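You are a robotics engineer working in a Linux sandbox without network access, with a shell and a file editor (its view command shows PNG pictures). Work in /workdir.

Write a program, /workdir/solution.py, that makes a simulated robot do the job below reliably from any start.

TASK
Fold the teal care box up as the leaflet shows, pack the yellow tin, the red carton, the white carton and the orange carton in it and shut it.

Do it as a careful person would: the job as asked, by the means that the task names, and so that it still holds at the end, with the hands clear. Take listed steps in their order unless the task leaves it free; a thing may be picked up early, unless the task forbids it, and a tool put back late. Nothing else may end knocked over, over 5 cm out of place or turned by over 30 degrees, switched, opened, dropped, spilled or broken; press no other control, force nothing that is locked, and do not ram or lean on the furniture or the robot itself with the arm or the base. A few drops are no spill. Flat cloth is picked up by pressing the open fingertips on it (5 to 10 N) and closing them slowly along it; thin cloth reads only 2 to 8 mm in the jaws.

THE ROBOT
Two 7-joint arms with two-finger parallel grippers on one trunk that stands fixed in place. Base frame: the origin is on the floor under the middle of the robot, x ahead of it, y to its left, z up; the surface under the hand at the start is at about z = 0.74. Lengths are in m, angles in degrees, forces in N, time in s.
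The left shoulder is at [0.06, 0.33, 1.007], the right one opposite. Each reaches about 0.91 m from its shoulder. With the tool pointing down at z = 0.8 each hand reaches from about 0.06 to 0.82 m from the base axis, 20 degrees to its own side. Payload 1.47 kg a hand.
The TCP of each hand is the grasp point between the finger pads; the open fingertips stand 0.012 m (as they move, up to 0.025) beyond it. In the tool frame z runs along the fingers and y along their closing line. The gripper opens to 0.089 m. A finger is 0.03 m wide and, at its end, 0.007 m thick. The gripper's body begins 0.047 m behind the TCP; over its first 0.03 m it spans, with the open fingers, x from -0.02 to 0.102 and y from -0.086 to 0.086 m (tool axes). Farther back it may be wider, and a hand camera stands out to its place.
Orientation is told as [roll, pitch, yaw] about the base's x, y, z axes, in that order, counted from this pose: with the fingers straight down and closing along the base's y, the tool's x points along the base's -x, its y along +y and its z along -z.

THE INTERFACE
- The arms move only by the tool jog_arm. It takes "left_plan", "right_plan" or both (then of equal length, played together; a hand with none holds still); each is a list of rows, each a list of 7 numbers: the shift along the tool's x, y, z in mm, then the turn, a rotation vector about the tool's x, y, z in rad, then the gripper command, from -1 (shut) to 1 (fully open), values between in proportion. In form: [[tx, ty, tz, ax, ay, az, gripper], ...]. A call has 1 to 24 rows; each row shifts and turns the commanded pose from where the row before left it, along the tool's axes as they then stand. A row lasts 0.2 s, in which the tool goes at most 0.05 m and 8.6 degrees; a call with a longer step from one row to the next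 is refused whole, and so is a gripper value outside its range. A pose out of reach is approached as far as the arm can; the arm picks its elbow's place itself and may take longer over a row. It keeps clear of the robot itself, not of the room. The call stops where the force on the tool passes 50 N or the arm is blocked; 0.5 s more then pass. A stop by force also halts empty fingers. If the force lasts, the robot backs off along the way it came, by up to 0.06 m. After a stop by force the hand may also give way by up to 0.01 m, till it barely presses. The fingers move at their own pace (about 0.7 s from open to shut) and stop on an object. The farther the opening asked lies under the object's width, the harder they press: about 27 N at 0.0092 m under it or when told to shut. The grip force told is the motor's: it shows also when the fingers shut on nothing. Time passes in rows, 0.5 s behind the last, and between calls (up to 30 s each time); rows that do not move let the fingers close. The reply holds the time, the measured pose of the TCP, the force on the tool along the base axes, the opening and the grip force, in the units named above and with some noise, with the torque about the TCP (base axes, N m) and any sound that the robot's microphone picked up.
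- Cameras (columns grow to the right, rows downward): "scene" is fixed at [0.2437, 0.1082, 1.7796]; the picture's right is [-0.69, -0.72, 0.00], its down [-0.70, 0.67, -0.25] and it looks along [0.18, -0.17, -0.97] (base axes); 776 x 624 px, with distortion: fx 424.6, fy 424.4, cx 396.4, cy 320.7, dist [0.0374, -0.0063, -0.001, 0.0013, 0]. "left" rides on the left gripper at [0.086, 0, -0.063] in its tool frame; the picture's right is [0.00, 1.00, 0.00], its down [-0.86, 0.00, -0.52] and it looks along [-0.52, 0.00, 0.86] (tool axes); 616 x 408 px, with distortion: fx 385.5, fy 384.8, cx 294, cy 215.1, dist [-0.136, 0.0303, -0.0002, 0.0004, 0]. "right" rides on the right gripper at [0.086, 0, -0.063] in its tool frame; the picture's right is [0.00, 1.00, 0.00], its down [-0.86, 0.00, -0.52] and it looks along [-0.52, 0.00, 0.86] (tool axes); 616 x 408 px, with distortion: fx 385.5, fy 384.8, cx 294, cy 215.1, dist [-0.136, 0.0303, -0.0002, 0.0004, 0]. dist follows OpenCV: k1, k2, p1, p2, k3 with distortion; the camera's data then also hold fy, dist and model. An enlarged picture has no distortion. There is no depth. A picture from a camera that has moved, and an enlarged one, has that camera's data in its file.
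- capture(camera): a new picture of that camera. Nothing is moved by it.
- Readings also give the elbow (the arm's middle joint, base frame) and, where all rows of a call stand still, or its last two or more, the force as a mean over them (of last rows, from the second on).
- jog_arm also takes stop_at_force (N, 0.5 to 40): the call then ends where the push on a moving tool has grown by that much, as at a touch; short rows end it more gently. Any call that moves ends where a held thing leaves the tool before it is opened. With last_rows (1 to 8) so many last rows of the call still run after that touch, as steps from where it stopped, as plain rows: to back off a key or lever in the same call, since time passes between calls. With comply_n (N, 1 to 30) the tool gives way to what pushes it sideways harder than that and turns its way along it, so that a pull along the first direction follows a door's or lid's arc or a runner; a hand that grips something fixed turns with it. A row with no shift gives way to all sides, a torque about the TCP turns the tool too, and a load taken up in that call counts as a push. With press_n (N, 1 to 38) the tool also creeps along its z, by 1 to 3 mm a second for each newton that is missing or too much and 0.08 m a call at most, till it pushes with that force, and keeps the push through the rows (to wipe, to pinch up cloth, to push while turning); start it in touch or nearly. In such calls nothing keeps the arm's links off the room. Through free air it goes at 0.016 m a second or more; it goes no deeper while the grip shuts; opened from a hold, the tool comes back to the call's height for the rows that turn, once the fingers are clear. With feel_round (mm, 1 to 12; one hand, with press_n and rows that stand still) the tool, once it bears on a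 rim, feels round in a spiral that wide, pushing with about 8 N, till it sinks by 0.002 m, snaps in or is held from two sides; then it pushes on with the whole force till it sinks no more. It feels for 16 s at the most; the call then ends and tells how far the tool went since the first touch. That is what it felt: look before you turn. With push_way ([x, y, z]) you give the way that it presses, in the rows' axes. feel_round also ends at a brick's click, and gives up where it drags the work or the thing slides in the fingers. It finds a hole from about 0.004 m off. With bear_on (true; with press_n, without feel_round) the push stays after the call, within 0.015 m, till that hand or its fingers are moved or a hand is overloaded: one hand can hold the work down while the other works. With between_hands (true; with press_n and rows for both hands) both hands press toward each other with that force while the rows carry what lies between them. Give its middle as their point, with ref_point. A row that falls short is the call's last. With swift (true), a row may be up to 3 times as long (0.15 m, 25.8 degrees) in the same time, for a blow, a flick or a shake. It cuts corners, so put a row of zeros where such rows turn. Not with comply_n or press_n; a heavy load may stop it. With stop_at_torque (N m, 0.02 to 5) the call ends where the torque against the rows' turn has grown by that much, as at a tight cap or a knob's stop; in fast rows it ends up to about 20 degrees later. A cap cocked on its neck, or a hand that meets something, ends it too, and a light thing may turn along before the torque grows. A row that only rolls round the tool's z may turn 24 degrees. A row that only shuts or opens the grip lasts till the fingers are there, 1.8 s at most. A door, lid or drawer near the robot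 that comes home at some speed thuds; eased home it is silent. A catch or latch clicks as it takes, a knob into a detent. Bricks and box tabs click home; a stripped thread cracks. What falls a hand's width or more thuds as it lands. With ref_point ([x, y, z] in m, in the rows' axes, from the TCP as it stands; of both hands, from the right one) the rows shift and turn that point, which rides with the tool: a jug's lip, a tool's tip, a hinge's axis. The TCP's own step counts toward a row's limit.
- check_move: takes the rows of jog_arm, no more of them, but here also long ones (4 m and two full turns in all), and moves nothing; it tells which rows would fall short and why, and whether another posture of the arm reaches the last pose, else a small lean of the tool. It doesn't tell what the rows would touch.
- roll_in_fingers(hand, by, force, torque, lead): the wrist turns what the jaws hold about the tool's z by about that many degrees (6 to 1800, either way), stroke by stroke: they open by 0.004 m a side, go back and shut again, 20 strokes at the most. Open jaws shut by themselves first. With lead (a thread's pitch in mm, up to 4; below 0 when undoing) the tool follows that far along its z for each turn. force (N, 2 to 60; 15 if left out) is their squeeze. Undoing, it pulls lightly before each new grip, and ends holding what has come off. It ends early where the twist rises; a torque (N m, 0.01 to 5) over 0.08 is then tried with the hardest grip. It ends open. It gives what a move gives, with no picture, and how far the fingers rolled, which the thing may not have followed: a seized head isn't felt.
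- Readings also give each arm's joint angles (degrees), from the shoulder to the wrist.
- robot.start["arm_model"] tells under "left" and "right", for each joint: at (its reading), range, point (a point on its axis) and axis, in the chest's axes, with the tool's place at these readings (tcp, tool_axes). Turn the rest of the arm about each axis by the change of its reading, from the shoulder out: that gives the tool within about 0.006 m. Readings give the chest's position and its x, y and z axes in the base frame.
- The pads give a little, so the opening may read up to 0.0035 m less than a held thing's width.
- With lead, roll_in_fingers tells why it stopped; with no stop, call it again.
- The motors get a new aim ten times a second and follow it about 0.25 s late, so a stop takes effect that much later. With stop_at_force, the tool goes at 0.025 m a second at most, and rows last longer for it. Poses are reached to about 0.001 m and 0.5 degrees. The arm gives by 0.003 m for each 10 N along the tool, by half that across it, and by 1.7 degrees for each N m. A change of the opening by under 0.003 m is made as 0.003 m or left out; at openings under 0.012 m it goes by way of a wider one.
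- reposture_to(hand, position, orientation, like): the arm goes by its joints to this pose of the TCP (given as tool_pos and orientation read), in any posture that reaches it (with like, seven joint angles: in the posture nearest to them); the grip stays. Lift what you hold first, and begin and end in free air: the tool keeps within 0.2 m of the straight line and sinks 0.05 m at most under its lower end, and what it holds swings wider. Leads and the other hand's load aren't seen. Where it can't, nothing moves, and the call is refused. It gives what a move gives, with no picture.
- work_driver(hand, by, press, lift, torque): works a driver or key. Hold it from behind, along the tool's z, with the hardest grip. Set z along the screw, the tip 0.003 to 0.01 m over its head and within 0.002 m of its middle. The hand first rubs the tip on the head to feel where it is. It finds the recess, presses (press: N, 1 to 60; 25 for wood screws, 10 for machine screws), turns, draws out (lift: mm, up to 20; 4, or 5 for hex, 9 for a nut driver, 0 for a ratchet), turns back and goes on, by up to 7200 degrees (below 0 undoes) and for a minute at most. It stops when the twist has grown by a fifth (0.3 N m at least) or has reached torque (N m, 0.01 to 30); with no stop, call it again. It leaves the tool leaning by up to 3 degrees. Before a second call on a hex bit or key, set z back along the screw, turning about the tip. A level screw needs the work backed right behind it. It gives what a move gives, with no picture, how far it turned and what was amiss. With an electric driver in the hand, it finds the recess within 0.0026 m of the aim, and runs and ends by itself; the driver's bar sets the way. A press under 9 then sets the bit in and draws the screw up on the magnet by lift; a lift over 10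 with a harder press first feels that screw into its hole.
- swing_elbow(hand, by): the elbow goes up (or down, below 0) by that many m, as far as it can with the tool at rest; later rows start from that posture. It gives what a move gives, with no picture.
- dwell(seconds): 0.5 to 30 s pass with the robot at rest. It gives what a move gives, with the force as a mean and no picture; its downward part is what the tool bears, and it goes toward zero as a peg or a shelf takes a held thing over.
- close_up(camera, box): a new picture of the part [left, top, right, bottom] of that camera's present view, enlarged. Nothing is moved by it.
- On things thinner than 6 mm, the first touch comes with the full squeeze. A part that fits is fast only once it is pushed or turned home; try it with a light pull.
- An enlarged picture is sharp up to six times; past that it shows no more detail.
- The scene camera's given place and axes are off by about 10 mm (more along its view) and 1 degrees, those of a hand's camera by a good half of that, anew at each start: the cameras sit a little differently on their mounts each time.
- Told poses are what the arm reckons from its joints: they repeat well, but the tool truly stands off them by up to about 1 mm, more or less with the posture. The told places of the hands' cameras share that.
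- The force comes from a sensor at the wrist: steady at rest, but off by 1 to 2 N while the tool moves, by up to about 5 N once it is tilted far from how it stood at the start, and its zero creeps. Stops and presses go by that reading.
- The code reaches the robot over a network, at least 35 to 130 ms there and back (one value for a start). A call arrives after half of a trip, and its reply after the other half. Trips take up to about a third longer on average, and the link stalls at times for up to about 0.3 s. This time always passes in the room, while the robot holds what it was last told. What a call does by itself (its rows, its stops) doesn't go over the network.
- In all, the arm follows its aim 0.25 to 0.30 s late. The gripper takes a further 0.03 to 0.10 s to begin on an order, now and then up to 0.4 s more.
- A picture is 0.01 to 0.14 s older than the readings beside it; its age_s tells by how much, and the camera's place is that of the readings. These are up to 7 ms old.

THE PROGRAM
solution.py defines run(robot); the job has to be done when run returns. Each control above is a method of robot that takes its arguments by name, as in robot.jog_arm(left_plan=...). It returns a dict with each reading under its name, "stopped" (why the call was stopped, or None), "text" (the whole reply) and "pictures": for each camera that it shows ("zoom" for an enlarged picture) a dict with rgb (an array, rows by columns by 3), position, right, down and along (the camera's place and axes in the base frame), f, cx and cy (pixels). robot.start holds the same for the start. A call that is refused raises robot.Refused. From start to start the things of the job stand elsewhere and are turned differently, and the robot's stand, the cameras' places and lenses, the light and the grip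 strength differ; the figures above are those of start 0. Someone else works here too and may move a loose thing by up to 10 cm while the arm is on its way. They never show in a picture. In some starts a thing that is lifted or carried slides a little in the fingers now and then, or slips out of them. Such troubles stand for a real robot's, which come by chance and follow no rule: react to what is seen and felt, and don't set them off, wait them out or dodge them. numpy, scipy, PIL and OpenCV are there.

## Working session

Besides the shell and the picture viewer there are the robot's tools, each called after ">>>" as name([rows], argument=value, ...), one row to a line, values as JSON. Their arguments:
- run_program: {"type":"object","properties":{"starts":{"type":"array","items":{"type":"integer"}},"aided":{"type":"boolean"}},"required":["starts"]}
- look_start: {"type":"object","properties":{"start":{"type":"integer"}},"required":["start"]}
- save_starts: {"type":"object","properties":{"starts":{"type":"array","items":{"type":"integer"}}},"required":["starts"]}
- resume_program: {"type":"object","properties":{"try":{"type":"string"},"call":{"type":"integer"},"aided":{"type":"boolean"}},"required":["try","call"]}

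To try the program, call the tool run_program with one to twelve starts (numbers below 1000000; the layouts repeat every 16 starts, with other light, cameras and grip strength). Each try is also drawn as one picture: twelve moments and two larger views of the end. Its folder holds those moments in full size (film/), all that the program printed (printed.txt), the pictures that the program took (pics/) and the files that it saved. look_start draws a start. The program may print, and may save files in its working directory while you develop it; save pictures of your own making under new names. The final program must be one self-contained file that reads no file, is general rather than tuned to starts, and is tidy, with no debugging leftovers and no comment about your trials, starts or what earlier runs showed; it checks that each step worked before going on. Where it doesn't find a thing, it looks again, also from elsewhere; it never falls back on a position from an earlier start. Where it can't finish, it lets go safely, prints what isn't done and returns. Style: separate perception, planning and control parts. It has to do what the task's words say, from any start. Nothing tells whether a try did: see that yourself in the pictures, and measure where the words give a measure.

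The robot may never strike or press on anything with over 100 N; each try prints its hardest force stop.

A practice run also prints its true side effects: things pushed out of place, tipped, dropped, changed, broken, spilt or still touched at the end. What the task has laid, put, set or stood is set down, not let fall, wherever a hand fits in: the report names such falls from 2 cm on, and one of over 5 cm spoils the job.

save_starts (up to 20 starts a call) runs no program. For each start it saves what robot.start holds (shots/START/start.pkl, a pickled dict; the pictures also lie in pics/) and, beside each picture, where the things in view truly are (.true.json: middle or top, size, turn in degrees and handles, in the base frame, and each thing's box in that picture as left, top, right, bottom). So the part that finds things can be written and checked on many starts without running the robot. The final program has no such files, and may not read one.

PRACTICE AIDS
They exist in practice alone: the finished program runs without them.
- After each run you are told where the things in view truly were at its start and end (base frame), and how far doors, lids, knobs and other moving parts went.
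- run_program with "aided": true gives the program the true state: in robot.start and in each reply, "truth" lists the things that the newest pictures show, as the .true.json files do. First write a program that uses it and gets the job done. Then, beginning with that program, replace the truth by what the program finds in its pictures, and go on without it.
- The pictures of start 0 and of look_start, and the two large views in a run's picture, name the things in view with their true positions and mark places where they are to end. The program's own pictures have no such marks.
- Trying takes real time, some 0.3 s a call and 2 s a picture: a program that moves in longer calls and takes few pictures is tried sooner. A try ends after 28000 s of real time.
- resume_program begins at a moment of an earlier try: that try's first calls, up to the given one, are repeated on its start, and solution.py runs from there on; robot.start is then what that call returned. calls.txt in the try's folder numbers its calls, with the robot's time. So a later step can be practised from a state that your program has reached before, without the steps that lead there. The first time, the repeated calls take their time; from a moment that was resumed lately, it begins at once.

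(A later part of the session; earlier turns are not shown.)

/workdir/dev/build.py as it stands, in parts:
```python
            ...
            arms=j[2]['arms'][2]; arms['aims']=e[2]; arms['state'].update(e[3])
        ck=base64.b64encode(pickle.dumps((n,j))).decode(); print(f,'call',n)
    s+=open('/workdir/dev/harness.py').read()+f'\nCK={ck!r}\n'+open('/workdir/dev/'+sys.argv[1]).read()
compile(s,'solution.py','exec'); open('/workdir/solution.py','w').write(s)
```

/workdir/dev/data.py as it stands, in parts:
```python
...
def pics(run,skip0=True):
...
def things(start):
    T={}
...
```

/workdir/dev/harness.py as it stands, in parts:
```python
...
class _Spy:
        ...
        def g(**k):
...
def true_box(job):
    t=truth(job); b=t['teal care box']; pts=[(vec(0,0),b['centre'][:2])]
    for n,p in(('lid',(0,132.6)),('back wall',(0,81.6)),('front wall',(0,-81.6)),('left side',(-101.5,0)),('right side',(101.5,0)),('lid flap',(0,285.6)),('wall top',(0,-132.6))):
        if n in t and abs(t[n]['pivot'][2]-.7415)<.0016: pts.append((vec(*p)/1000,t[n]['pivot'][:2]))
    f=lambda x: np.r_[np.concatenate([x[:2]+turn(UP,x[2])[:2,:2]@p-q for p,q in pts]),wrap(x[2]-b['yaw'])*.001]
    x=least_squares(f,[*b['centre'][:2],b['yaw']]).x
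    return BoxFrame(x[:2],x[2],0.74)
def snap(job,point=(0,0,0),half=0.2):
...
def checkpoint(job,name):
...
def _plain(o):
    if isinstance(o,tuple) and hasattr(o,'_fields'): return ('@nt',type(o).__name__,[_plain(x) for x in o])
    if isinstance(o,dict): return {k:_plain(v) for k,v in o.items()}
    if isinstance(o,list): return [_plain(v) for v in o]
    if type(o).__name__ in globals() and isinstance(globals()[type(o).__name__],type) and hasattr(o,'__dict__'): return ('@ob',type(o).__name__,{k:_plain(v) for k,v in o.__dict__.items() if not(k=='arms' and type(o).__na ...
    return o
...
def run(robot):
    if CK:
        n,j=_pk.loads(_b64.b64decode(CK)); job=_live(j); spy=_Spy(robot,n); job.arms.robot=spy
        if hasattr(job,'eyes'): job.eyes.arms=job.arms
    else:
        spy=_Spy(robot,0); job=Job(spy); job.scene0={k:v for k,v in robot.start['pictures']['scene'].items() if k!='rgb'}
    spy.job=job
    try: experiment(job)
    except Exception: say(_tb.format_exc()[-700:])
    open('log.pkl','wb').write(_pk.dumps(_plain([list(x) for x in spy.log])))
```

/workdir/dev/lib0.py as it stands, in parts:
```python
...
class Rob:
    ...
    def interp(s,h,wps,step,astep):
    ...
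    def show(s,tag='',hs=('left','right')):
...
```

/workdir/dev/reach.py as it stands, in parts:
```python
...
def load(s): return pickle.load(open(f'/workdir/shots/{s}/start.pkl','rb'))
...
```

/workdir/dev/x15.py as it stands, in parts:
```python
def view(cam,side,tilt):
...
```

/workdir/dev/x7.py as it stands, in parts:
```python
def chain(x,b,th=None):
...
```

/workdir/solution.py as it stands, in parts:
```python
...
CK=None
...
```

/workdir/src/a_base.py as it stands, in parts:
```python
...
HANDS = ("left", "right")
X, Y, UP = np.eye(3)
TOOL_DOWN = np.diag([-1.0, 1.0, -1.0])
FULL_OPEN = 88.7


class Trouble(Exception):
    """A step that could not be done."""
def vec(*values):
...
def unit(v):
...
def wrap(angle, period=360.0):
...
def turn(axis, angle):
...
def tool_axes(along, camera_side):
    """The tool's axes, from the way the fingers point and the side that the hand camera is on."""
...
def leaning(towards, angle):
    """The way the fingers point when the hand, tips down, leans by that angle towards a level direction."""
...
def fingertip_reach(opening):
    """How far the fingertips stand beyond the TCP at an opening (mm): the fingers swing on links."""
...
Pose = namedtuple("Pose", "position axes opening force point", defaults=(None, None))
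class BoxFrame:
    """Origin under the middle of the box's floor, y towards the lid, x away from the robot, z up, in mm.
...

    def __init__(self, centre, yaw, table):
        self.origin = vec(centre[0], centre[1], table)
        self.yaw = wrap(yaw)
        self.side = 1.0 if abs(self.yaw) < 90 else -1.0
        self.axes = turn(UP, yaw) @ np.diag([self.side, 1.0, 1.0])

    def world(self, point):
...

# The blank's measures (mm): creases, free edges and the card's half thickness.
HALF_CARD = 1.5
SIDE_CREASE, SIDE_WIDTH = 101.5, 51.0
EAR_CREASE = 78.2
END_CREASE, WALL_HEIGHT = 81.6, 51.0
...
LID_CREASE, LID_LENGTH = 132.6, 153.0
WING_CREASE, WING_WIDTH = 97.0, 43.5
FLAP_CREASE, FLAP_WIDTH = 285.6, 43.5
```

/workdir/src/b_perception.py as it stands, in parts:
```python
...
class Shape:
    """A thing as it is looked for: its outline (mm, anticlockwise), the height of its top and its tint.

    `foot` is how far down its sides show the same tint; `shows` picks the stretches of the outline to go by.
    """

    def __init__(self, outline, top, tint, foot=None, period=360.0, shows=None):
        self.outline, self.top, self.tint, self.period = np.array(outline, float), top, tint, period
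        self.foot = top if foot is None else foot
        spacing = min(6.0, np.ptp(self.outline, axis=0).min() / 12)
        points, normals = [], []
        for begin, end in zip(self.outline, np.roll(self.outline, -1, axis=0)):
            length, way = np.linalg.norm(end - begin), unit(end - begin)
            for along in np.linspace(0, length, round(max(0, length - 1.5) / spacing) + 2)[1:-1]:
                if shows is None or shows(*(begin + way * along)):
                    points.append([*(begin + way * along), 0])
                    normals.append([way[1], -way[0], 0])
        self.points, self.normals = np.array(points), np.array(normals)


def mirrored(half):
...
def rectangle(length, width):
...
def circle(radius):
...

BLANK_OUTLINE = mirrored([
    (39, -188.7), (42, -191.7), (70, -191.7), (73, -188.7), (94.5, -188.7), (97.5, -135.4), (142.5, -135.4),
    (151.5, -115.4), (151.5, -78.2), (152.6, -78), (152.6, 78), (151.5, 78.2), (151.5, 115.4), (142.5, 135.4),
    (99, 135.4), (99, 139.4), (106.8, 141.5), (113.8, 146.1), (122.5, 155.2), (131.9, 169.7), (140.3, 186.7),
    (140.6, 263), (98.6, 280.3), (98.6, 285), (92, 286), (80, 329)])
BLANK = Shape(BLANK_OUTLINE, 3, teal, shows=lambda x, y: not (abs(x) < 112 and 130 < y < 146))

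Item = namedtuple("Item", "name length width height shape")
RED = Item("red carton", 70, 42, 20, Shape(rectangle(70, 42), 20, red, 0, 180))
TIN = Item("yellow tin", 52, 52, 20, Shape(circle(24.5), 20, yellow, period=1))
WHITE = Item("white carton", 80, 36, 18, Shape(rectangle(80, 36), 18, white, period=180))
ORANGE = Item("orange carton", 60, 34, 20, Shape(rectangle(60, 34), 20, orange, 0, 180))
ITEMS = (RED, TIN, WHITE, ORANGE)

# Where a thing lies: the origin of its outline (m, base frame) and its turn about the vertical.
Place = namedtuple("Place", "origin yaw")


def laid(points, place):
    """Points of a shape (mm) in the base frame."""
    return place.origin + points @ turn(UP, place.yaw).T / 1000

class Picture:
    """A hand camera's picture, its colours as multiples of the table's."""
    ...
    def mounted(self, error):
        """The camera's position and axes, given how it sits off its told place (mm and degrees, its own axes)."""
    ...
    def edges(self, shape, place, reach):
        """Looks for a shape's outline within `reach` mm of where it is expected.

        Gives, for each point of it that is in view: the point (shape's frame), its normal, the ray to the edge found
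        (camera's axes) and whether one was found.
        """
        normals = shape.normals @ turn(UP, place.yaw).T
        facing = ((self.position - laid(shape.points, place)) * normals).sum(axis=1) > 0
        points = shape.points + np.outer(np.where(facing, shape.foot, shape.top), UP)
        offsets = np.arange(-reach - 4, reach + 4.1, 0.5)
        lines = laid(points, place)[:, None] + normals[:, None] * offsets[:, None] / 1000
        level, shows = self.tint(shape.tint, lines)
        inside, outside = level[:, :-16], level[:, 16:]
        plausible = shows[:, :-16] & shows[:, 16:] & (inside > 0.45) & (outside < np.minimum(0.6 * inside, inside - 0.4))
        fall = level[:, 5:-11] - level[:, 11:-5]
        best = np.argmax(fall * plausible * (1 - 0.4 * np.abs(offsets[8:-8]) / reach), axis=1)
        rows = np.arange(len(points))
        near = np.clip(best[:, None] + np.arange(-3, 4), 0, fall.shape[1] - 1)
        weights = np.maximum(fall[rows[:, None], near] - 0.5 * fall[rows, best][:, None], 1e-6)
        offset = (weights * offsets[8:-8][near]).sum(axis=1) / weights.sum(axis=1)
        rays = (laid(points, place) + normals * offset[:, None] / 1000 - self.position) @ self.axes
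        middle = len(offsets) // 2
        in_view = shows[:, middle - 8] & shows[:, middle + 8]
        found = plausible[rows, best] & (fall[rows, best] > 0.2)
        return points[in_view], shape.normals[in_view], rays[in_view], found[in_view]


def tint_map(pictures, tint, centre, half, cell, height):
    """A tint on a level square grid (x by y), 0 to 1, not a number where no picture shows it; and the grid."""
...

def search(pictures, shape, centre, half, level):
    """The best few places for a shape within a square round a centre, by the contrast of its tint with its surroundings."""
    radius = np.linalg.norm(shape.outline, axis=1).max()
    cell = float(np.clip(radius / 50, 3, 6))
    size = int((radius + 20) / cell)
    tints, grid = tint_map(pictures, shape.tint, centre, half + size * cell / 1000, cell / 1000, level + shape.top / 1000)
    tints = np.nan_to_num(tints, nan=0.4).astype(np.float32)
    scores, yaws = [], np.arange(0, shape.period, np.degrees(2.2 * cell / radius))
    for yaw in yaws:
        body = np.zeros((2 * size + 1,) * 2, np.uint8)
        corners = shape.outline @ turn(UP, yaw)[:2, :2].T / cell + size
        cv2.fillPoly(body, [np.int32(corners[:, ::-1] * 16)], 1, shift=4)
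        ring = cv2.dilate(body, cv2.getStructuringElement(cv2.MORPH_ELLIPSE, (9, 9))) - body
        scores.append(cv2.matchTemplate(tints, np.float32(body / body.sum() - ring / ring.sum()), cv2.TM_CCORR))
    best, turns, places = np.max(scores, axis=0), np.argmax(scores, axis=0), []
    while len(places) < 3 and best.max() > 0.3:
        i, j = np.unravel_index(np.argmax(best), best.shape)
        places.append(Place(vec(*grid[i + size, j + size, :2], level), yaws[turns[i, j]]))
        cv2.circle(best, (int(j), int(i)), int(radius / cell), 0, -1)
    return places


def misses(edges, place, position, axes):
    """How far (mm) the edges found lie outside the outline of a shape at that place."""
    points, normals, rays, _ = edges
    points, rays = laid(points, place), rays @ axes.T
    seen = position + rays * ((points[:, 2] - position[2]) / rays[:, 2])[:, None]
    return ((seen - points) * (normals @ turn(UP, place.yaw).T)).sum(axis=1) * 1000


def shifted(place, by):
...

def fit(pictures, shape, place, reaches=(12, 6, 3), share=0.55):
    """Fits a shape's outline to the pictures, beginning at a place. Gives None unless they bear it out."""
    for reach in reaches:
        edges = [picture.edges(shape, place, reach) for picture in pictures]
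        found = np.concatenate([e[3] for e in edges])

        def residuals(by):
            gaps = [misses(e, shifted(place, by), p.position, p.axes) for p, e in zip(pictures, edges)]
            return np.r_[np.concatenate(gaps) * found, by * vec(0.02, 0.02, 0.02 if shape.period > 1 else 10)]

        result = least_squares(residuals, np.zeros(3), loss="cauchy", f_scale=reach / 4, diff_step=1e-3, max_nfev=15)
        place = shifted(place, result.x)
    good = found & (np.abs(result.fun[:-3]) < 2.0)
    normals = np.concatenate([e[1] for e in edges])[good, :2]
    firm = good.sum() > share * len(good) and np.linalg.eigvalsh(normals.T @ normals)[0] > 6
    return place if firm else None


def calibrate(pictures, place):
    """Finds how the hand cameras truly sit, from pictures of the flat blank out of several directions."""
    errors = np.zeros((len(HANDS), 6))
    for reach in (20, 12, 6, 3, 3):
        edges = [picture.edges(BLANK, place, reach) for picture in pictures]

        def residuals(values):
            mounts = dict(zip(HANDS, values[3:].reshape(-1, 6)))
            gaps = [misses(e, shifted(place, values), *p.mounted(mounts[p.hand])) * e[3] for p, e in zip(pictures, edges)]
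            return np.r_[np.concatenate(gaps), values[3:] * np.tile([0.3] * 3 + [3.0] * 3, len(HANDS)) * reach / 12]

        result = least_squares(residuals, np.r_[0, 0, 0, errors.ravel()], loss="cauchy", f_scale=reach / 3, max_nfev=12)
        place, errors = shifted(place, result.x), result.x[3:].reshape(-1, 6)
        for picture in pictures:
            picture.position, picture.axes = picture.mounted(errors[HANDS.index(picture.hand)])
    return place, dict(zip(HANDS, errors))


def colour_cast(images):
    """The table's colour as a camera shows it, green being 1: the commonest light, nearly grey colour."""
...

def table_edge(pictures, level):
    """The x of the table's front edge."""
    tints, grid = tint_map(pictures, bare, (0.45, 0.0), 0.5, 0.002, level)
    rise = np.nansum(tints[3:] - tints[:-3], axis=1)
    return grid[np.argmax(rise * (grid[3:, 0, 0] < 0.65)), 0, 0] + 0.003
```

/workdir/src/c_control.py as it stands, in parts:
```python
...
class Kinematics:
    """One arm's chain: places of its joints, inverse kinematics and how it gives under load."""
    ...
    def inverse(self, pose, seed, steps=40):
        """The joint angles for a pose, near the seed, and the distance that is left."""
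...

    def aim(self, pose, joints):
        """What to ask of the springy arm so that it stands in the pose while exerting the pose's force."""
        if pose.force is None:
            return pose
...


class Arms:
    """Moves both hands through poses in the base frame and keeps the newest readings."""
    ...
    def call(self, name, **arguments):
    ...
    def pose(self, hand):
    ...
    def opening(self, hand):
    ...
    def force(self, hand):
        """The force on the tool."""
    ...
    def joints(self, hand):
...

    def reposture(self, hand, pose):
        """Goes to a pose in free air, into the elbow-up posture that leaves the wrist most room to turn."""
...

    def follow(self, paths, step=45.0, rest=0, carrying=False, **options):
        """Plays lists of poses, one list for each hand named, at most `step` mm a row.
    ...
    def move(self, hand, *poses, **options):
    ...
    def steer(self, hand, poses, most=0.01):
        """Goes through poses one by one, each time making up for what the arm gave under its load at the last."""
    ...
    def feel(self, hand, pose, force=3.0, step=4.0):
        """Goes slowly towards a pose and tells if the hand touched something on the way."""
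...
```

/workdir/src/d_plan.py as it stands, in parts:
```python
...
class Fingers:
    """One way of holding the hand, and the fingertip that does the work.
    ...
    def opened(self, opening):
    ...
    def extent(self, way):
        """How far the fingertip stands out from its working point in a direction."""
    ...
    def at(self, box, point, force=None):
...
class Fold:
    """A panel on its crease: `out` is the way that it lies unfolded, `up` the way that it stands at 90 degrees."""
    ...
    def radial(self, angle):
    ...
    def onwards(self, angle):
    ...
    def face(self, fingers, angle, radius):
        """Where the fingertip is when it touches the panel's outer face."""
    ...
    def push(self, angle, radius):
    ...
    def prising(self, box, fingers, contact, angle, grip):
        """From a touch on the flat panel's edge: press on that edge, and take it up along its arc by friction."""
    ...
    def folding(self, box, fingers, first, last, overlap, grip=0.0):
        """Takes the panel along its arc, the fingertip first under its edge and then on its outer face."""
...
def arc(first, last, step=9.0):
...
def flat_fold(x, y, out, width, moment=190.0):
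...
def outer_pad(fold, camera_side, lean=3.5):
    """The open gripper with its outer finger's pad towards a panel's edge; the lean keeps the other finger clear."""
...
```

```bash
cd /workdir; mkdir -p bak; cp -r src bak/src_a; python3 - <<'E'
import re
p='src/b_perception.py'; s=open(p).read()
a=s.index('BLANK_OUTLINE = mirrored'); b=s.index('Item = namedtuple')
s=s[:a]+'''BLANK_OUTLINE = mirrored([
    (39, -188.5), (42, -191.5), (70, -191.5), (73, -188.5), (95.3, -188.5), (98.6, -137.6), (141.3, -137.6),
    (150.8, -117), (150.8, -78.2), (152.6, -78), (152.6, 78), (150.8, 78.2), (150.8, 115.8), (141.6, 136.2),
    (99, 136.2), (99, 139.4), (106.8, 141.5), (113.8, 146.1), (122.5, 155.2), (131.9, 169.7), (140.2, 186.7),
    (140.4, 262.4), (98.4, 279.6), (98.4, 285), (92.2, 286), (80.2, 329)])

# The box at each stage, by the edges whose place is then known.
BLANK = Shape(BLANK_OUTLINE, 3, teal, shows=lambda x, y: not (abs(x) < 112 and 130 < y < 146))
FLAT_ENDS = Shape(BLANK_OUTLINE, 3, teal, shows=lambda x, y: y < -142 or y > 150)
FLAT_LID = Shape(BLANK_OUTLINE, 3, teal, shows=lambda x, y: y > 150)
TRAY = Shape(mirrored([(101.5, -83.1), (101.5, 80)]), 53, teal, 1.5, shows=lambda x, y: y < 72)
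SHUT_BOX = Shape(rectangle(204, 166.2), 56, teal, 1.5)

'''+s[b:]
a=s.index('def search('); b=s.index('def misses(')
s=s[:a]+'''def search(pictures, shape, near, half, turn_range=360.0):
    """The best few places for a shape in a square round a place, by how its tint stands out along its outline."""
    radius = np.linalg.norm(shape.outline, axis=1).max()
    cell = float(np.clip(radius / 50, 3, 6))
    size = int((radius + 20) / cell)
    level = near.origin[2]
    tints, grid = tint_map(pictures, shape.tint, near.origin, half + size * cell / 1000, cell / 1000, level + shape.top / 1000)
    tints = np.nan_to_num(tints, nan=0.4).astype(np.float32)
    span = min(turn_range, shape.period)
    scores, yaws = [], near.yaw + np.arange(-span / 2, span / 2, np.degrees(2.2 * cell / radius))
    for yaw in yaws:
        def cells(points):
            return (points[:, :2] @ turn(UP, yaw)[:2, :2].T / cell + size)[:, ::-1]

        body, band = np.zeros((2, 2 * size + 1, 2 * size + 1), np.uint8)
        cv2.fillPoly(body, [np.int32(cells(shape.outline) * 16)], 1, shift=4)
        for point in cells(shape.points).round().astype(int):
            cv2.circle(band, point.tolist(), int(28 / cell), 1, -1)
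        ring = (cv2.dilate(body, cv2.getStructuringElement(cv2.MORPH_ELLIPSE, (9, 9))) - body) * band
        body *= band
        scores.append(cv2.matchTemplate(tints, np.float32(body / body.sum() - ring / ring.sum()), cv2.TM_CCORR))
    best, turns, places = np.max(scores, axis=0), np.argmax(scores, axis=0), []
    while len(places) < 4 and best.max() > 0.25:
        i, j = np.unravel_index(np.argmax(best), best.shape)
        places.append(Place(vec(*grid[i + size, j + size, :2], level), yaws[turns[i, j]]))
        cv2.circle(best, (int(j), int(i)), int(40 / cell), 0, -1)
    return places


'''+s[b:]
a=s.index('def fit('); b=s.index('def calibrate(')
s=s[:a]+'''def fit(pictures, shape, place):
    """Fits a shape's outline to the pictures, beginning at a place. Gives None unless they bear it out."""
    for reach in (14, 7, 3):
        edges = [picture.edges(shape, place, reach) for picture in pictures]
        found = np.concatenate([e.found for e in edges])

        def residuals(by):
            gaps = [misses(e, shifted(place, by), p.position, p.axes) for p, e in zip(pictures, edges)]
            return np.r_[np.concatenate(gaps) * found, by * vec(0.02, 0.02, 0.02 if shape.period > 1 else 10)]

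        result = least_squares(residuals, np.zeros(3), loss="cauchy", f_scale=reach / 4, max_nfev=15)
        place = shifted(place, result.x)
    good = found & (np.abs(result.fun[:-3]) < 2.0)
    normals = np.concatenate([e.normals for e in edges])[good, :2]
    covered = len(np.unique(np.concatenate([e.points for e in edges])[good, :2], axis=0))
    firm = np.linalg.eigvalsh(normals.T @ normals)[0] > 4 and good.sum() > 0.5 * len(good)
    return place if firm and covered >= shape.least * len(shape.points) else None


def locate(pictures, shape, near, half=0.16, turn_range=360.0):
    """Where a shape lies: where it was expected, or else anywhere in a square round there. None if it does not show."""
    place = fit(pictures, shape, near)
    if place is None:
        fits = (fit(pictures, shape, guess) for guess in search(pictures, shape, near, half, turn_range))
        place = next(filter(None, fits), None)
    return place


'''+s[b:]
s=s.replace('''    `foot` is how far down its sides show the same tint; `shows` picks the stretches of the outline to go by.
    """

    def __init__(self, outline, top, tint, foot=None, period=360.0, shows=None):
        self.outline, self.top, self.tint, self.period = np.array(outline, float), top, tint, period
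        self.foot = top if foot is None else foot
''','''    `foot` is how far down its sides show the same tint; `shows` picks the stretches of the outline to go by, and
    `least` is the share of them that has to be seen.
    """

    def __init__(self, outline, top, tint, foot=None, period=360.0, shows=None, least=0.7):
        self.outline, self.top, self.tint, self.period = np.array(outline, float), top, tint, period
        self.foot, self.least = top if foot is None else foot, least
''')
s=s.replace('not (abs(x) < 112 and 130 < y < 146))','not (abs(x) < 112 and 130 < y < 146), least=0.4)').replace('y < -142 or y > 150)','y < -142 or y > 150, least=0.2)').replace('lambda x, y: y > 150)','lambda x, y: y > 150, least=0.4)').replace('y < 72)','y < 72, least=0.4)')
s=s.replace('''        Gives, for each point of it that is in view: the point (shape's frame), its normal, the ray to the edge found
        (camera's axes) and whether one was found.
        """''','''        Gives the Edges for those of its points that are in view.
        """''').replace('return points[in_view], shape.normals[in_view], rays[in_view], found[in_view]','return Edges(points[in_view], shape.normals[in_view], rays[in_view], found[in_view])')
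s=s.replace('''Place = namedtuple("Place", "origin yaw")
''','''Place = namedtuple("Place", "origin yaw")

# Points of an outline and their normals (shape's frame), the rays to the edges seen there (camera's axes), and
# whether an edge was found at all.
Edges = namedtuple("Edges", "points normals rays found")
''').replace("* e[3] for p, e","* e.found for p, e")
a=s.index('def table_edge(')
s=s[:a]+'''class Table:
    """The table's front edge, where there is room on it, and where something tall stands."""

    CELL = 0.004

    def __init__(self, pictures, things):
        tints, self.grid = tint_map(pictures, bare, (0.5, 0.0), 0.8, self.CELL, TABLE_LEVEL)
        x = self.grid[..., 0]
        rise = np.nansum(tints[2:] - tints[:-2], axis=1) * (x[1:-1, 0] < 0.65)
        rows = np.argmax(rise) + np.arange(-2, 3)
        self.edge = np.average(x[rows + 1, 0], weights=np.maximum(rise[rows], 0))
        known = np.zeros(x.shape, np.uint8)
        for shape, place in things:
            corners = self.cells(laid(np.c_[shape.outline, np.zeros(len(shape.outline))], place))
            cv2.fillPoly(known, [np.int32(corners[:, ::-1])], 1)
        free = (np.nan_to_num(tints) > 0.35) | (cv2.dilate(known, np.ones((11, 11))) > 0)
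        other = cv2.morphologyEx(np.uint8(~free), cv2.MORPH_OPEN, np.ones((5, 5))) > 0
        self.room_map = self.distances(other | (x < self.edge))
        self.tall_map = self.distances(other & ~np.isnan(tints) & (x > self.edge + 0.1) & (np.abs(self.grid[..., 1]) < 0.48))

    def distances(self, marked):
        return cv2.distanceTransform(np.uint8(~marked), cv2.DIST_L2, 5) * self.CELL * 1000

    def cells(self, points):
        return ((points[:, :2] - self.grid[0, 0, :2]) / self.CELL).round().astype(int).clip(0, len(self.grid) - 1)

    def room(self, points):
        """How far (mm) the bare table goes on round each point."""
        return self.room_map[tuple(self.cells(points).T)]

    def clearance(self, points):
        """How far (mm) each point is from what stands on the table besides the things of the job."""
        return self.tall_map[tuple(self.cells(points).T)]


class Eyes:
    """The hand cameras, with what has been learnt about their colours and their mounts."""

    def __init__(self, arms):
        self.arms = arms
        self.casts = {}
        self.errors = {hand: np.zeros(6) for hand in HANDS}

    def shoot(self, hands):
        return [(hand, self.arms.call("capture", camera=hand)["pictures"][hand]) for hand in hands]

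    def develop(self, shots):
        pictures = []
        for hand, data in shots:
            if hand not in self.casts:
                self.casts[hand] = colour_cast([other["rgb"] for name, other in shots if name == hand])
            picture = Picture(data, hand, self.casts[hand])
            picture.position, picture.axes = picture.mounted(self.errors[hand])
            pictures.append(picture)
        return pictures

    def take(self, hands):
        return self.develop(self.shoot(hands))

    def learn(self, pictures):
        """Finds the flat blank anywhere on the table and calibrates the cameras on it."""
        for guess in search(pictures, BLANK, Place(vec(0.55, 0, TABLE_LEVEL), 0.0), 0.4):
            place, errors = calibrate(pictures, guess)
            if fit(pictures, BLANK, place):
                self.errors = errors
                return place
            for picture in pictures:
                picture.position, picture.axes = picture.told
        return None
'''
open(p,'w').write(s)

p='src/a_base.py'; s=open(p).read()
s=s.replace('''FULL_OPEN = 88.7
''','''FULL_OPEN = 88.7
TABLE_LEVEL = 0.74
OUTWARDS = {"left": Y, "right": -Y}
''').replace('def __init__(self, centre, yaw, table):','def __init__(self, centre, yaw):').replace('centre[1], table)','centre[1], TABLE_LEVEL)')
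s=s.replace('''# The blank's measures''','''GROUND = BoxFrame((0, 0), 0)   # the base frame at the table's level, in mm

# The blank's measures''')
open(p,'w').write(s)

p='src/c_control.py'; s=open(p).read()
s=s.replace('''    def reposture(self, hand, pose):''','''    def reaches(self, hand, pose):
        return self.chain[hand].inverse(pose, self.joints(hand), 60)[1] < 1e-3 and self.chain[hand].spare_reach(pose) > 0.006

    def reposture(self, hand, pose):''')
s=s.replace('''    def aim(self, pose, joints):''','''    def spare_reach(self, pose):
        """How much further from the shoulder the wrist could be."""
        shoulder, elbow, wrist = self.points[[1, 3, 5]]
        there = pose.position + pose.axes @ self.tool.T @ (wrist - self.tcp)
        return np.linalg.norm(elbow - shoulder) + np.linalg.norm(wrist - elbow) - np.linalg.norm(there - shoulder)

    def aim(self, pose, joints):''')
open(p,'w').write(s)
E
python3 - <<'E'
import sys; sys.path.insert(0,'/workdir/dev')
from t1 import *
np.set_printoptions(precision=3)
st=pickle.load(open('/workdir/shots/3/start.pkl','rb')); k=Kinematics(st,'right'); print(k.points)
for x in (.74,.76,.78,.79,.80):
    p=Fingers(-UP,X,40).at(GROUND,vec(x*1000,-330,6)); print(x,k.spare_reach(p),k.inverse(p,np.radians(Arms.HOME_JOINTS),80))
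E
```

```text
[[ 0.06  -0.33   1.007]
 [ 0.06  -0.33   1.007]
 [ 0.07  -0.239  1.285]
 [ 0.12  -0.255  1.289]
 [ 0.439 -0.384  1.223]
 [ 0.439 -0.384  1.223]
 [ 0.507 -0.418  1.126]]
0.74 -0.10011812423556787 (array([ 0.076,  0.973, -0.125,  1.15 ,  0.12 ,  1.025, -0.057]), np.float64(3.6658914294247544e-05))
0.76 -0.12009674458753494 (array([ 0.063,  1.078, -0.123,  0.958,  0.121,  1.111, -0.049]), np.float64(0.0001417000392642373))
0.78 -0.14007644848365608 (array([ 0.041,  1.242, -0.12 ,  0.655,  0.119,  1.248, -0.035]), np.float64(0.00032170350206616886))
0.79 -0.15006668135360435 (array([ 0.007,  1.379, -0.036,  0.4  ,  0.036,  1.354, -0.007]), np.float64(0.003954506933026997))
0.8 -0.16005715562470724 (array([ 0.001,  1.462, -0.012,  0.249,  0.012,  1.415, -0.001]), np.float64(0.014107579181961507))
```

```bash
cd /workdir; python3 - <<'E'
p='src/c_control.py'; s=open(p).read()
a=s.index('    def spare_reach'); b=s.index('    def aim(')
s=s[:a]+s[b:]
a=s.index('    def reaches'); b=s.index('    def reposture')
s=s[:a]+'''    def reaches(self, hand, pose, spare=0.01):
        """Tells if the arm gets to a pose with some length to spare."""
        chain = self.chain[hand]
        further = pose._replace(position=pose.position + unit(pose.position - chain.points[1]) * spare)
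        return chain.inverse(further, np.radians(self.HOME_JOINTS), 80)[1] < 1e-3

'''+s[b:]
open(p,'w').write(s)
E
cat >> src/d_plan.py <<'E'


# ---------------------------------------------------------------------------------------------------------------
# Planning: views, grasps and places
# ---------------------------------------------------------------------------------------------------------------

CAMERA_OFFSET, CAMERA_TILT = vec(0.086, 0, -0.063), 31.2


def gaze(eye, way, camera_side):
    """The pose that puts the hand's camera at `eye`, looking that way."""
    axes = tool_axes(way, camera_side) @ turn(Y, CAMERA_TILT)
    return Pose(eye - axes @ CAMERA_OFFSET, axes, FULL_OPEN)


def overhead(point, height=0.36):
    return gaze(vec(np.clip(point[0], 0.4, 0.68), point[1], TABLE_LEVEL + height), -UP, X)


def survey_views(hand):
    """Views of a hand's half of the table. The first four differ enough in direction to calibrate the camera."""
    out = OUTWARDS[hand]
    return [gaze(X * x + out * y + UP * z, leaning(side, back), side) for x, y, z, side, back in (
        (0.52, 0.36, 1.22, X, 0), (0.6, 0.17, 1.13, X, 31), (0.5, 0.28, 1.13, out, 21), (0.57, 0.4, 1.19, out, 0),
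        (0.66, 0.2, 1.24, X, 0), (0.42, 0.18, 1.22, X, 0), (0.5, 0.55, 1.22, X, 0))]


def work_place(table, blank):
    """Where the box is folded: square to the table's edge, its near side and wing sticking out over it."""
    return BoxFrame((min(table.edge + 0.118, 0.565), -0.095 * blank.side), 0 if blank.side > 0 else 180)


def between(first, last, part):
    return BoxFrame(first.origin + (last.origin - first.origin) * part, first.yaw + wrap(last.yaw - first.yaw) * part)


def in_the_way(points, blank, target):
    """Tells for points on the table if a thing there would hinder the dragging or the folding."""
    def inside(box, low, high):
        local = box.local(points)[:, :2]
        return ((local > low) & (local < high)).all(axis=1)

    swept = [inside(between(blank, target, part), (-195, -235), (195, 372)) for part in np.linspace(0, 1, 6)]
    return inside(target, (-400, -280), (245, 405)) | np.any(swept, axis=0)


def parking_spot(table, hand, near, others, blocked):
    """The nearest spot on a hand's side where a thing is out of the way and easy to take again."""
    x, y = np.meshgrid(np.arange(0.3, 0.7, 0.01), np.arange(0.2, 0.66, 0.01))
    spots = np.outer(x, X) + np.outer(y, OUTWARDS[hand]) + UP * TABLE_LEVEL
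    gaps = np.min([np.linalg.norm((spots - other)[:, :2], axis=1) for other in others], axis=0) * 1000
    lack = (np.maximum(0, 115 - gaps) + np.maximum(0, 80 - table.room(spots)) + np.maximum(0, 150 - table.clearance(spots)))
    cost = np.linalg.norm(spots - near, axis=1) * 1000 + 30 * lack
    cost[blocked(spots) | (table.room(spots) < 50) | (gaps < 85)] = np.inf
    if np.isinf(cost.min()):
        raise Trouble("found no room on the table to put a thing aside")
    return spots[np.argmin(cost)]


class Grasp:
    """A way to take an item: the fingers, across its width or its length, and the turn of the hand from the item's."""

    TIP_HEIGHT, PLAY, SQUEEZE = 6.0, 26.0, 12.0
    # Points on the outside of the hand: (towards the camera, along the closing line, above the fingertips).
    HULL = np.array([(110, -25, 60), (110, 25, 60), (110, 0, 110), (-30, 0, 60), (-50, 0, 150), (60, -45, 60), (60, 45, 60),
                     (-20, -80, 62), (20, -80, 62), (-20, 80, 62), (20, 80, 62), (0, -55, 150), (0, 55, 150)], float)

    def __init__(self, item, twist, lean):
        self.item, self.twist, self.lean = item, twist, lean
        self.lengthwise = twist % 180 == 90 and item.length > item.width
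        self.width = item.length if self.lengthwise else item.width
        self.opening = min(FULL_OPEN, self.width + self.PLAY)

    @property
    def plain(self):
        return self.lean == 0 and not self.lengthwise

    def pose(self, place, rise=0.0, opening=None):
        """The hand's pose with the item at a place, or so many mm over it; the fingers squeeze unless told otherwise."""
        side = turn(UP, place.yaw + self.twist) @ X
        fingers = Fingers(leaning(side, self.lean), side, self.width)
        point = GROUND.local(place.origin) + UP * (self.TIP_HEIGHT + fingers.extent(-UP) + rise)
        return fingers.at(GROUND, point)._replace(opening=self.width - self.SQUEEZE if opening is None else opening)

    def outside(self, place):
        """Points on the open fingers and on the hand's body, in the base frame."""
        pose = self.pose(place)
        fingers = [(x, y * (self.opening / 2 + back), 0) for x in (-15, 0, 15) for y in (-1, 1) for back in (0, 13)]
        points = (np.r_[fingers, self.HULL] * vec(1, 1, -1) + UP * fingertip_reach(self.width)) / 1000
        return pose.position + points @ pose.axes.T


def grasps(item, place, hand, crowding):
    """The ways to take an item, the best first. `crowding` tells how badly points on the hand are placed."""
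    easiest = np.degrees(np.arctan2(OUTWARDS[hand][1], 2.0))
    rated = []
    for twist in range(0, 360, 90 if item.length > item.width else 30):
        strain = abs(wrap(place.yaw + twist - easiest))
        for lean in (0, 12, -12, 24, -24) * int(strain < 105):
            grasp = Grasp(item, twist, lean)
            rated.append((strain / 90 + abs(lean) / 6 + 3 * grasp.lengthwise + crowding(grasp.outside(place)), grasp))
    return [grasp for _, grasp in sorted(rated, key=lambda entry: entry[0])]


def slot(item, column, row):
    """An item's place on the tray's floor (box's frame), with room for a finger on either side of it."""
    offset = 36.0 if item is TIN else min(33.0, 52 - item.width / 2)
    return vec(column * 45.0, 1.65 + row * offset, 2 * HALF_CARD)


def way_in(start):
    """Points (box's frame, height of the item's underside) that lead low round the raised lid and over the tray's wall."""
    if start[1] > 100:
        return [vec(145, np.clip(start[1], 150, 400), 30), vec(145, 150, 40), vec(125, 90, 62)]
    return [vec(np.clip(start[0], -160, 160), np.clip(start[1], -140, 140), 62)]
E
cat > src/e_moves.py <<'E'


# ---------------------------------------------------------------------------------------------------------------
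# The job: moves and looks that all of its steps use
# ---------------------------------------------------------------------------------------------------------------

class Worker:
    """The arms and eyes, and what is known of the table, the box and the items."""

    def __init__(self, robot):
        self.arms = Arms(robot)
        self.eyes = Eyes(self.arms)
        self.table = self.box = self.anchor = None
        self.places = {}

    @property
    def lid_hand(self):
        return "left" if self.box.side > 0 else "right"

    @property
    def front_hand(self):
        return "right" if self.box.side > 0 else "left"

    def own_side(self, hand):
        return Y if hand == self.lid_hand else -Y

    def tip_height(self, pose):
        """The height (mm) of the lower fingertip over the table."""
        return (GROUND.local(pose.position)[2] + pose.axes[2, 2] * fingertip_reach(pose.opening)
                - abs(pose.axes[2, 1]) * pose.opening / 2)

    def raised(self, pose, height):
        """The pose, unloaded, with the fingertips at least at that height."""
        rise = max(0.0, height - self.tip_height(pose))
        return Pose(pose.position + UP * rise / 1000, pose.axes, pose.opening)

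    def leaving(self, hand, height):
        """Takes the load off the hand, and only then lifts it."""
        here, path = self.arms.aims[hand], []
        if self.arms.loads.get(hand):
            here = self.arms.pose(hand)._replace(opening=here.opening)
            path = [here, here, self.raised(here, self.tip_height(here) + 4)]
        return path + [self.raised(here, height)] * 2 * int(self.tip_height(here) < height - 5)

    def route(self, hand, pose, height=75.0):
        """Up, across and down to a pose."""
        return self.leaving(hand, height) + [self.raised(pose, height)] * int(self.tip_height(pose) < height - 5) + [pose]

    def travel(self, hand, pose, height=75.0):
        return self.arms.move(hand, *self.route(hand, pose, height))

    def tip(self, hand, fingers):
        return fingers.point(self.box, self.arms.pose(hand))

    def resistance(self, hand, way):
        """How hard the hand pushes in a direction of the box's frame."""
        return -self.arms.force(hand) @ self.box.axes @ way

    def holder(self, hand, lean=22.0, camera_side=X):
        return Fingers(leaning(self.own_side(hand), lean), camera_side)

    def hold(self, hand, x, y, press, lean=22.0, camera_side=X, height=75.0):
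        """Holds the card down on the table, leaning to the hand's own side to leave room for the other."""
        fingers = self.holder(hand, lean, camera_side)
        spot = vec(x, y, 2 * HALF_CARD + fingers.extent(-UP) - 0.6)
        self.travel(hand, fingers.at(self.box, spot + UP * 4), height)
        self.arms.move(hand, fingers.at(self.box, spot), fingers.at(self.box, spot, -UP * press), step=6)
        if self.resistance(hand, -UP) < press / 2:
            raise Trouble("found nothing to hold down")
        self.anchor = hand, self.arms.pose(hand).position

    def track(self):
        """The hand that holds the card goes along where the card slides, and so tells how far that was."""
        hand, before = self.anchor
        self.anchor = hand, self.arms.pose(hand).position
        self.box = BoxFrame(self.box.origin + 1.25 * (self.anchor[1] - before), self.box.yaw)

    def look(self, views, height=130.0):
        """Takes the hands named to their views and gives their pictures."""
        self.arms.follow({hand: self.route(hand, pose, height) for hand, pose in views.items()}, rest=1)
        return self.eyes.take(views)

    def above(self, y, height=0.32):
        return overhead(self.box.world(Y * y), height)

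    def find_box(self, shape, views, height=130.0):
        """Finds the box anew from these views, or failing that from higher up and to either side."""
        for shift in (vec(0, 0, 0), vec(0.05, 0, 0.1), vec(-0.05, 0, 0.12)):
            pictures = self.look({hand: pose._replace(position=pose.position + shift) for hand, pose in views.items()}, height)
            if self.spot_box(shape, pictures):
                return pictures
        raise Trouble("lost sight of the box")

    def spot_box(self, shape, pictures):
        place = locate(pictures, shape, self.box, turn_range=90)
        if place:
            self.box = BoxFrame(*place)
            if self.anchor:
                self.anchor = self.anchor[0], self.arms.pose(self.anchor[0]).position
        return place is not None
E
cat > src/f_fold.py <<'E'


# ---------------------------------------------------------------------------------------------------------------
# The job: folding
# ---------------------------------------------------------------------------------------------------------------

class Folder(Worker):
    def drag(self, target):
        """Slides the flat blank towards a place, with a fingertip on its floor and one on its lid."""
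        box, arms = self.box, self.arms
        spots = {}
        for hand, y in ((self.front_hand, -30), (self.lid_hand, 200)):
            backed = (x for x in (-30, 0, 30, 60) if box.world(vec(x, y, 0))[0] > self.table.edge + 0.04)
            spots[hand] = vec(next(backed, 80), y, 3.4)
        fingers = {hand: self.holder(hand, 15) for hand in HANDS}
        arms.follow({hand: [fingers[hand].at(box, spots[hand] + UP * up) for up in (80, 4)] for hand in HANDS})
        arms.follow({hand: [fingers[hand].at(box, spots[hand], -UP * press) for press in (0, 14)] for hand in HANDS}, step=6)
        frames = [between(box, target, part) for part in np.linspace(0, 1, 7)]
        paths = {hand: [] for hand in HANDS}
        for before, frame in zip(frames, frames[1:]):
            for hand, spot in spots.items():
                step = spot - frame.local(before.world(spot))
                way = step / max(np.linalg.norm(step), 0.7)
                paths[hand].append(fingers[hand].at(frame, spot + way * 2, -UP * 14 + way * 6))
        arms.follow(paths, step=8)
        arms.follow({hand: self.leaving(hand, 60) for hand in HANDS})
        self.box = target

    def meet_edge(self, hand, fold, fingers, grip):
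        """Slides the fingertip over the table up to a flat panel's edge and presses on it. Tells where that is."""
        box, arms = self.box, self.arms
        self.travel(hand, fingers.at(box, fold.outside(6, 4)))
        arms.move(hand, fingers.at(box, fold.outside(6, -0.5), -UP * 3), step=6)
        height = self.tip(hand, fingers)[2]
        for gap in (0, -3, -6):
            arms.move(hand, fingers.at(box, fold.outside(gap, height), -UP * 2 - fold.out * grip), step=5)
            if self.resistance(hand, -fold.out) > grip / 2:
                return self.tip(hand, fingers)
        raise Trouble("did not meet the panel's edge")

    def prise(self, hand, fold, fingers, angle, grip):
        """Lifts a panel that lies flat on the table far enough for it to keep a bend."""
        contact = self.meet_edge(hand, fold, fingers, grip)
        self.arms.move(hand, *fold.prising(self.box, fingers, contact, angle, grip))
        if self.resistance(hand, -fold.radial(angle - 20)) < 3.0:
            raise Trouble("the edge slipped off the finger")

    def stand_up(self, hand, fold, camera_side):
        """Takes a flat panel a little past upright with the outer finger's pad."""
        box, arms = self.box, self.arms
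        pad = outer_pad(fold, camera_side)
        if box.world(fold.outside(-14, 0))[0] < self.table.edge:
            scoop = outer_pad(fold, camera_side, 12)
            self.travel(hand, scoop.at(box, fold.outside(8, -8)))
            path = fold.folding(box, scoop, 0, 99, 12, 6)
        else:
            self.prise(hand, fold, pad, 45, 14)
            path = [pad.at(box, fold.outside(6, 36)), pad.at(box, fold.outside(6, 4)), *fold.folding(box, pad, 18, 99, 11, 6)]
        arms.move(hand, *path)
        clear = fold.crease + fold.out * fold.width * 0.9 + UP * (fold.width + 8)
        arms.move(hand, pad.at(box, clear - UP * 14), pad.at(box, clear))
        self.track()

    def press_over(self, hand, fold, camera_side, press):
        """Presses a half-raised panel right over with shut fingers, so that it springs back to upright."""
        box, arms = self.box, self.arms
        fingers, radius = Fingers(-UP, camera_side), fold.width - 10
        clear = fold.crease + fold.out * (fold.width * 0.9 + 4) + UP * (fold.width + 8)
        arms.move(hand, *[fingers.at(box, clear)] * 3, fingers.at(box, clear - UP * 36),
                  *[fingers.at(box, fold.face(fingers, angle, radius),
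                               fold.onwards(angle) * np.interp(angle, [130, 152], [fold.moment / radius, press * 0.7]))
                    for angle in arc(90, 164, 12)])
        arms.move(hand, fingers.at(box, fold.face(fingers, 173, radius), fold.onwards(168) * press), step=4)
        arms.move(hand, *[fingers.at(box, fold.face(fingers, angle, radius + more))
                          for angle, more in ((165, 0), (150, 0), (130, 2), (110, 4), (90, 7), (75, 24))])
        self.track()

    def fold_sides(self):
        hand = self.front_hand
        self.hold(self.lid_hand, 0, 38, 30, 25, Y)
        for x in (1, -1):
            fold = flat_fold(x * SIDE_CREASE, -10, x * X, SIDE_WIDTH)
            self.stand_up(hand, fold, -Y)
            self.press_over(hand, fold, -Y, 18)
        self.find_box(FLAT_ENDS, {hand: self.above(-110)})

    def fold_ear(self, hand, x, y):
        """Sweeps an ear round with the inner finger; a back ear is also pinched flat against the side."""
        box, arms = self.box, self.arms
        fold = Fold(vec(x * SIDE_CREASE, y * EAR_CREASE, 20), y * Y, -x * X, 59, 60)
        along = leaning(y * Y, 28 if x > 0 < y else 12)

        def sweeping(angle, radius, outside):
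            fingers = Fingers(turn(Y, x * np.interp(angle, [45, 135], [3, 0])) @ along, y * Y, 0.0, -x * X)
            point = fold.face(fingers, angle, radius) + UP * np.interp(angle, [30, 90], [-7, 0])
            return fingers.opened(max(0.0, outside - x * point[0])).at(box, point)

        path = [sweeping(angle, np.interp(angle, [30, 90, 160], [54, 44, 33]), np.interp(angle, [130, 160], [120, 108]))
                for angle in arc(-62, 160 if y > 0 else 152, 15)]
        arms.move(hand, *self.route(hand, path[0], 80), *path[1:])
        if y < 0:
            arms.move(hand, *[sweeping(angle, 36, 120) for angle in (135, 115, 95, 75, 60)])
        else:
            fingers, middle = Fingers(along, y * Y), vec(x * 100, y * 46, 22)
            arms.move(hand, fingers.at(box, middle), rest=2)
            arms.move(hand, *[fingers.opened(34).at(box, middle)] * 3, *[sweeping(angle, 30, 120) for angle in (135, 115, 95, 70)])
        self.track()

    def fold_ears(self):
        front, lid = self.front_hand, self.lid_hand
        for x in (-1, 1):
            self.fold_ear(front, x, -1)
        self.hold(front, 0, -38, 25, 25, -Y)
        self.find_box(FLAT_ENDS, {lid: self.above(150)})
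        for x in (-1, 1):
            self.fold_ear(lid, x, 1)
        self.find_box(FLAT_ENDS, {lid: self.above(150)})
        self.hold(lid, 0, 55, 28, 28, Y, 80)
        self.find_box(FLAT_ENDS, {front: self.above(-110)})

    def crease_roll(self):
        """Bends the inner wall over while the front wall still lies on the table, which softens its creases."""
        box, arms, hand = self.box, self.arms, self.front_hand
        inner = flat_fold(0, -136, -Y, 52.7, 220)
        pad = outer_pad(inner, X)
        self.prise(hand, inner, pad, 58, 11)
        arms.move(hand, pad.at(box, self.tip(hand, pad) - Y * 35), pad.at(box, inner.outside(8, 10)))
        path = []
        for angle in arc(20, 132):
            fingers = Fingers(leaning(-Y, np.interp(angle, [60, 140], [3.5, -10])), X,
                              np.interp(angle, [60, 120], [FULL_OPEN, 50]), -Y)
            point = inner.contact(fingers, angle, np.interp(angle, [50, 90], [7, 13]))
            path.append(fingers.at(box, point, inner.push(angle, 45) * min(1.0, (angle - 20) / 25)
                                   - inner.radial(angle) * np.interp(angle, [20, 60, 90], [7, 4, 0])))
        arms.move(hand, *path)
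        arms.move(hand, fingers.at(box, vec(0, -125, 45)), fingers.at(box, vec(0, -150, 55)), pad.at(box, vec(0, -185, 55)))
        self.track()

    def raise_front(self):
        """Lifts the front wall with the outer finger's pad, from under the knee that the creased roll makes."""
        box, arms, hand = self.box, self.arms, self.front_hand
        wall = flat_fold(0, -END_CREASE, -Y, 57, 220)
        fingers = Fingers(leaning(-Y, 30), X, FULL_OPEN, -Y)
        arms.move(hand, fingers.at(box, vec(0, -185, 30)), fingers.at(box, vec(0, -160, 3)))
        arms.move(hand, fingers.at(box, vec(0, -149, 0.5)), fingers.at(box, vec(0, -137, 0.5), Y * 5), step=6)
        path = [fingers.at(box, wall.contact(fingers, angle, np.interp(angle, [5, 60], [5, 15])),
                           wall.push(angle, 50) * min(1.0, angle / 25) - wall.radial(angle) * np.interp(angle, [5, 50], [5, 0]))
                for angle in arc(10, 78)]
        arms.move(hand, *path)
        self.track()

    def roll_inner(self):
        """With one pad behind the front wall, the other finger rolls the inner wall down and pinches it home."""
        box, arms, hand = self.box, self.arms, self.front_hand

        def astride(lean, opening, y, z):
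            return Fingers(leaning(-Y, lean), X, opening, -Y).at(box, vec(0, y, z))

        arms.steer(hand, [astride(*place) for place in (
            (57, 85, -86, 42), (57, 48, -86, 41), (45, 50, -86.5, 38), (36, 51, -87, 35), (29, 51, -87, 31),
            (22, 50, -86.5, 26), (14, 46, -85.5, 19), (5, 40, -85, 12), (-4, 33, -83, 9))], 0.005)
        self.track()
        box = self.box
        for _ in range(5):
            width = arms.opening(hand)
            arms.move(hand, astride(-6, width + 3, -82, 9), rest=1)
            arms.move(hand, astride(-6, max(10, width - 7), -79.5, 9)._replace(opening=0.0), rest=1)
            for lean in (-2, 2, 6):
                arms.move(hand, astride(lean, arms.opening(hand), -83.2 - min(0, lean) * 0.6, 9)._replace(opening=0.0), rest=1)
                if arms.opening(hand) < 12:
                    return
        raise Trouble("the inner wall stuck")

    def seat_tabs(self):
        """Pushes the pinched roll down and then presses on its top, till its tabs are in their slots."""
        box, arms, hand = self.box, self.arms, self.front_hand
        fingers = Fingers(-UP, X)
        arms.move(hand, fingers.at(box, vec(0, -78.2, 6), -UP * 12), step=4, rest=1)
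        here = self.tip(hand, fingers)
        arms.move(hand, fingers.at(box, here), fingers.opened(36).at(box, here), rest=2)
        arms.move(hand, fingers.opened(36).at(box, vec(0, -78.2, 68)), fingers.at(box, vec(0, -77, 68)), rest=2)
        arms.move(hand, fingers.at(box, vec(0, -77, 54.5)), fingers.at(box, vec(0, -77, 54.2), -UP * 20), step=4, rest=1)
        arms.move(hand, fingers.at(box, vec(0, -77, 75)))

    def fold_front(self):
        self.crease_roll()
        self.raise_front()
        self.roll_inner()
        self.seat_tabs()

    def raise_back(self):
        """Folds the back wall up by tipping the tray against it while the lid is held flat."""
        hand = self.front_hand
        self.find_box(FLAT_LID, {self.lid_hand: self.above(200), hand: self.above(-110)})
        box, arms = self.box, self.arms
        self.hold(self.lid_hand, 0, 215, 28, 22, Y)
        tray, fingers = flat_fold(0, END_CREASE, -Y, 2 * END_CREASE + HALF_CARD), Fingers(leaning(-Y, 45), X)

        def pushing(angle, gap, force=0.0):
            way = tray.radial(angle)
            point = tray.crease + way * (tray.width + gap + fingers.extent(-way)) + tray.onwards(angle) * 36
            return fingers.at(box, point, -way * force if force else None)

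        self.travel(hand, pushing(0, 10))
        arms.move(hand, pushing(0, 0), pushing(0, 0, 8), step=6)
        arms.move(hand, *[pushing(angle, 0, 8) for angle in arc(0, 88, 6)])
        arms.move(hand, *[pushing(angle, 0, 4) for angle in arc(82, 45, 8)], pushing(35, 2), pushing(35, 20),
                  fingers.at(box, vec(0, -70, 190)), self.holder(hand, 28).at(box, vec(0, 70, 180)),
                  self.holder(hand, 28).at(box, vec(0, 145, 60)))
        self.track()
        self.hold(hand, 0, 158, 30, 28, X, 0)

    def fold_lid_edges(self):
        """Folds the wings upright. The flap stays half folded: its spring is what will keep the lid shut."""
        hand = self.lid_hand
        self.find_box(FLAT_LID, {hand: self.above(290)})
        for x in (1, -1):
            fold = flat_fold(x * WING_CREASE, 212, x * X, WING_WIDTH, 170)
            self.stand_up(hand, fold, Y)
            self.press_over(hand, fold, Y, 10)
        self.stand_up(hand, flat_fold(0, FLAP_CREASE, Y, FLAP_WIDTH, 200), X)
        self.look({hand: self.above(290)})

    def lower_tray(self):
        """Tips the tray back onto the table, one hand on its floor and the other letting the lid rise."""
        box, arms = self.box, self.arms
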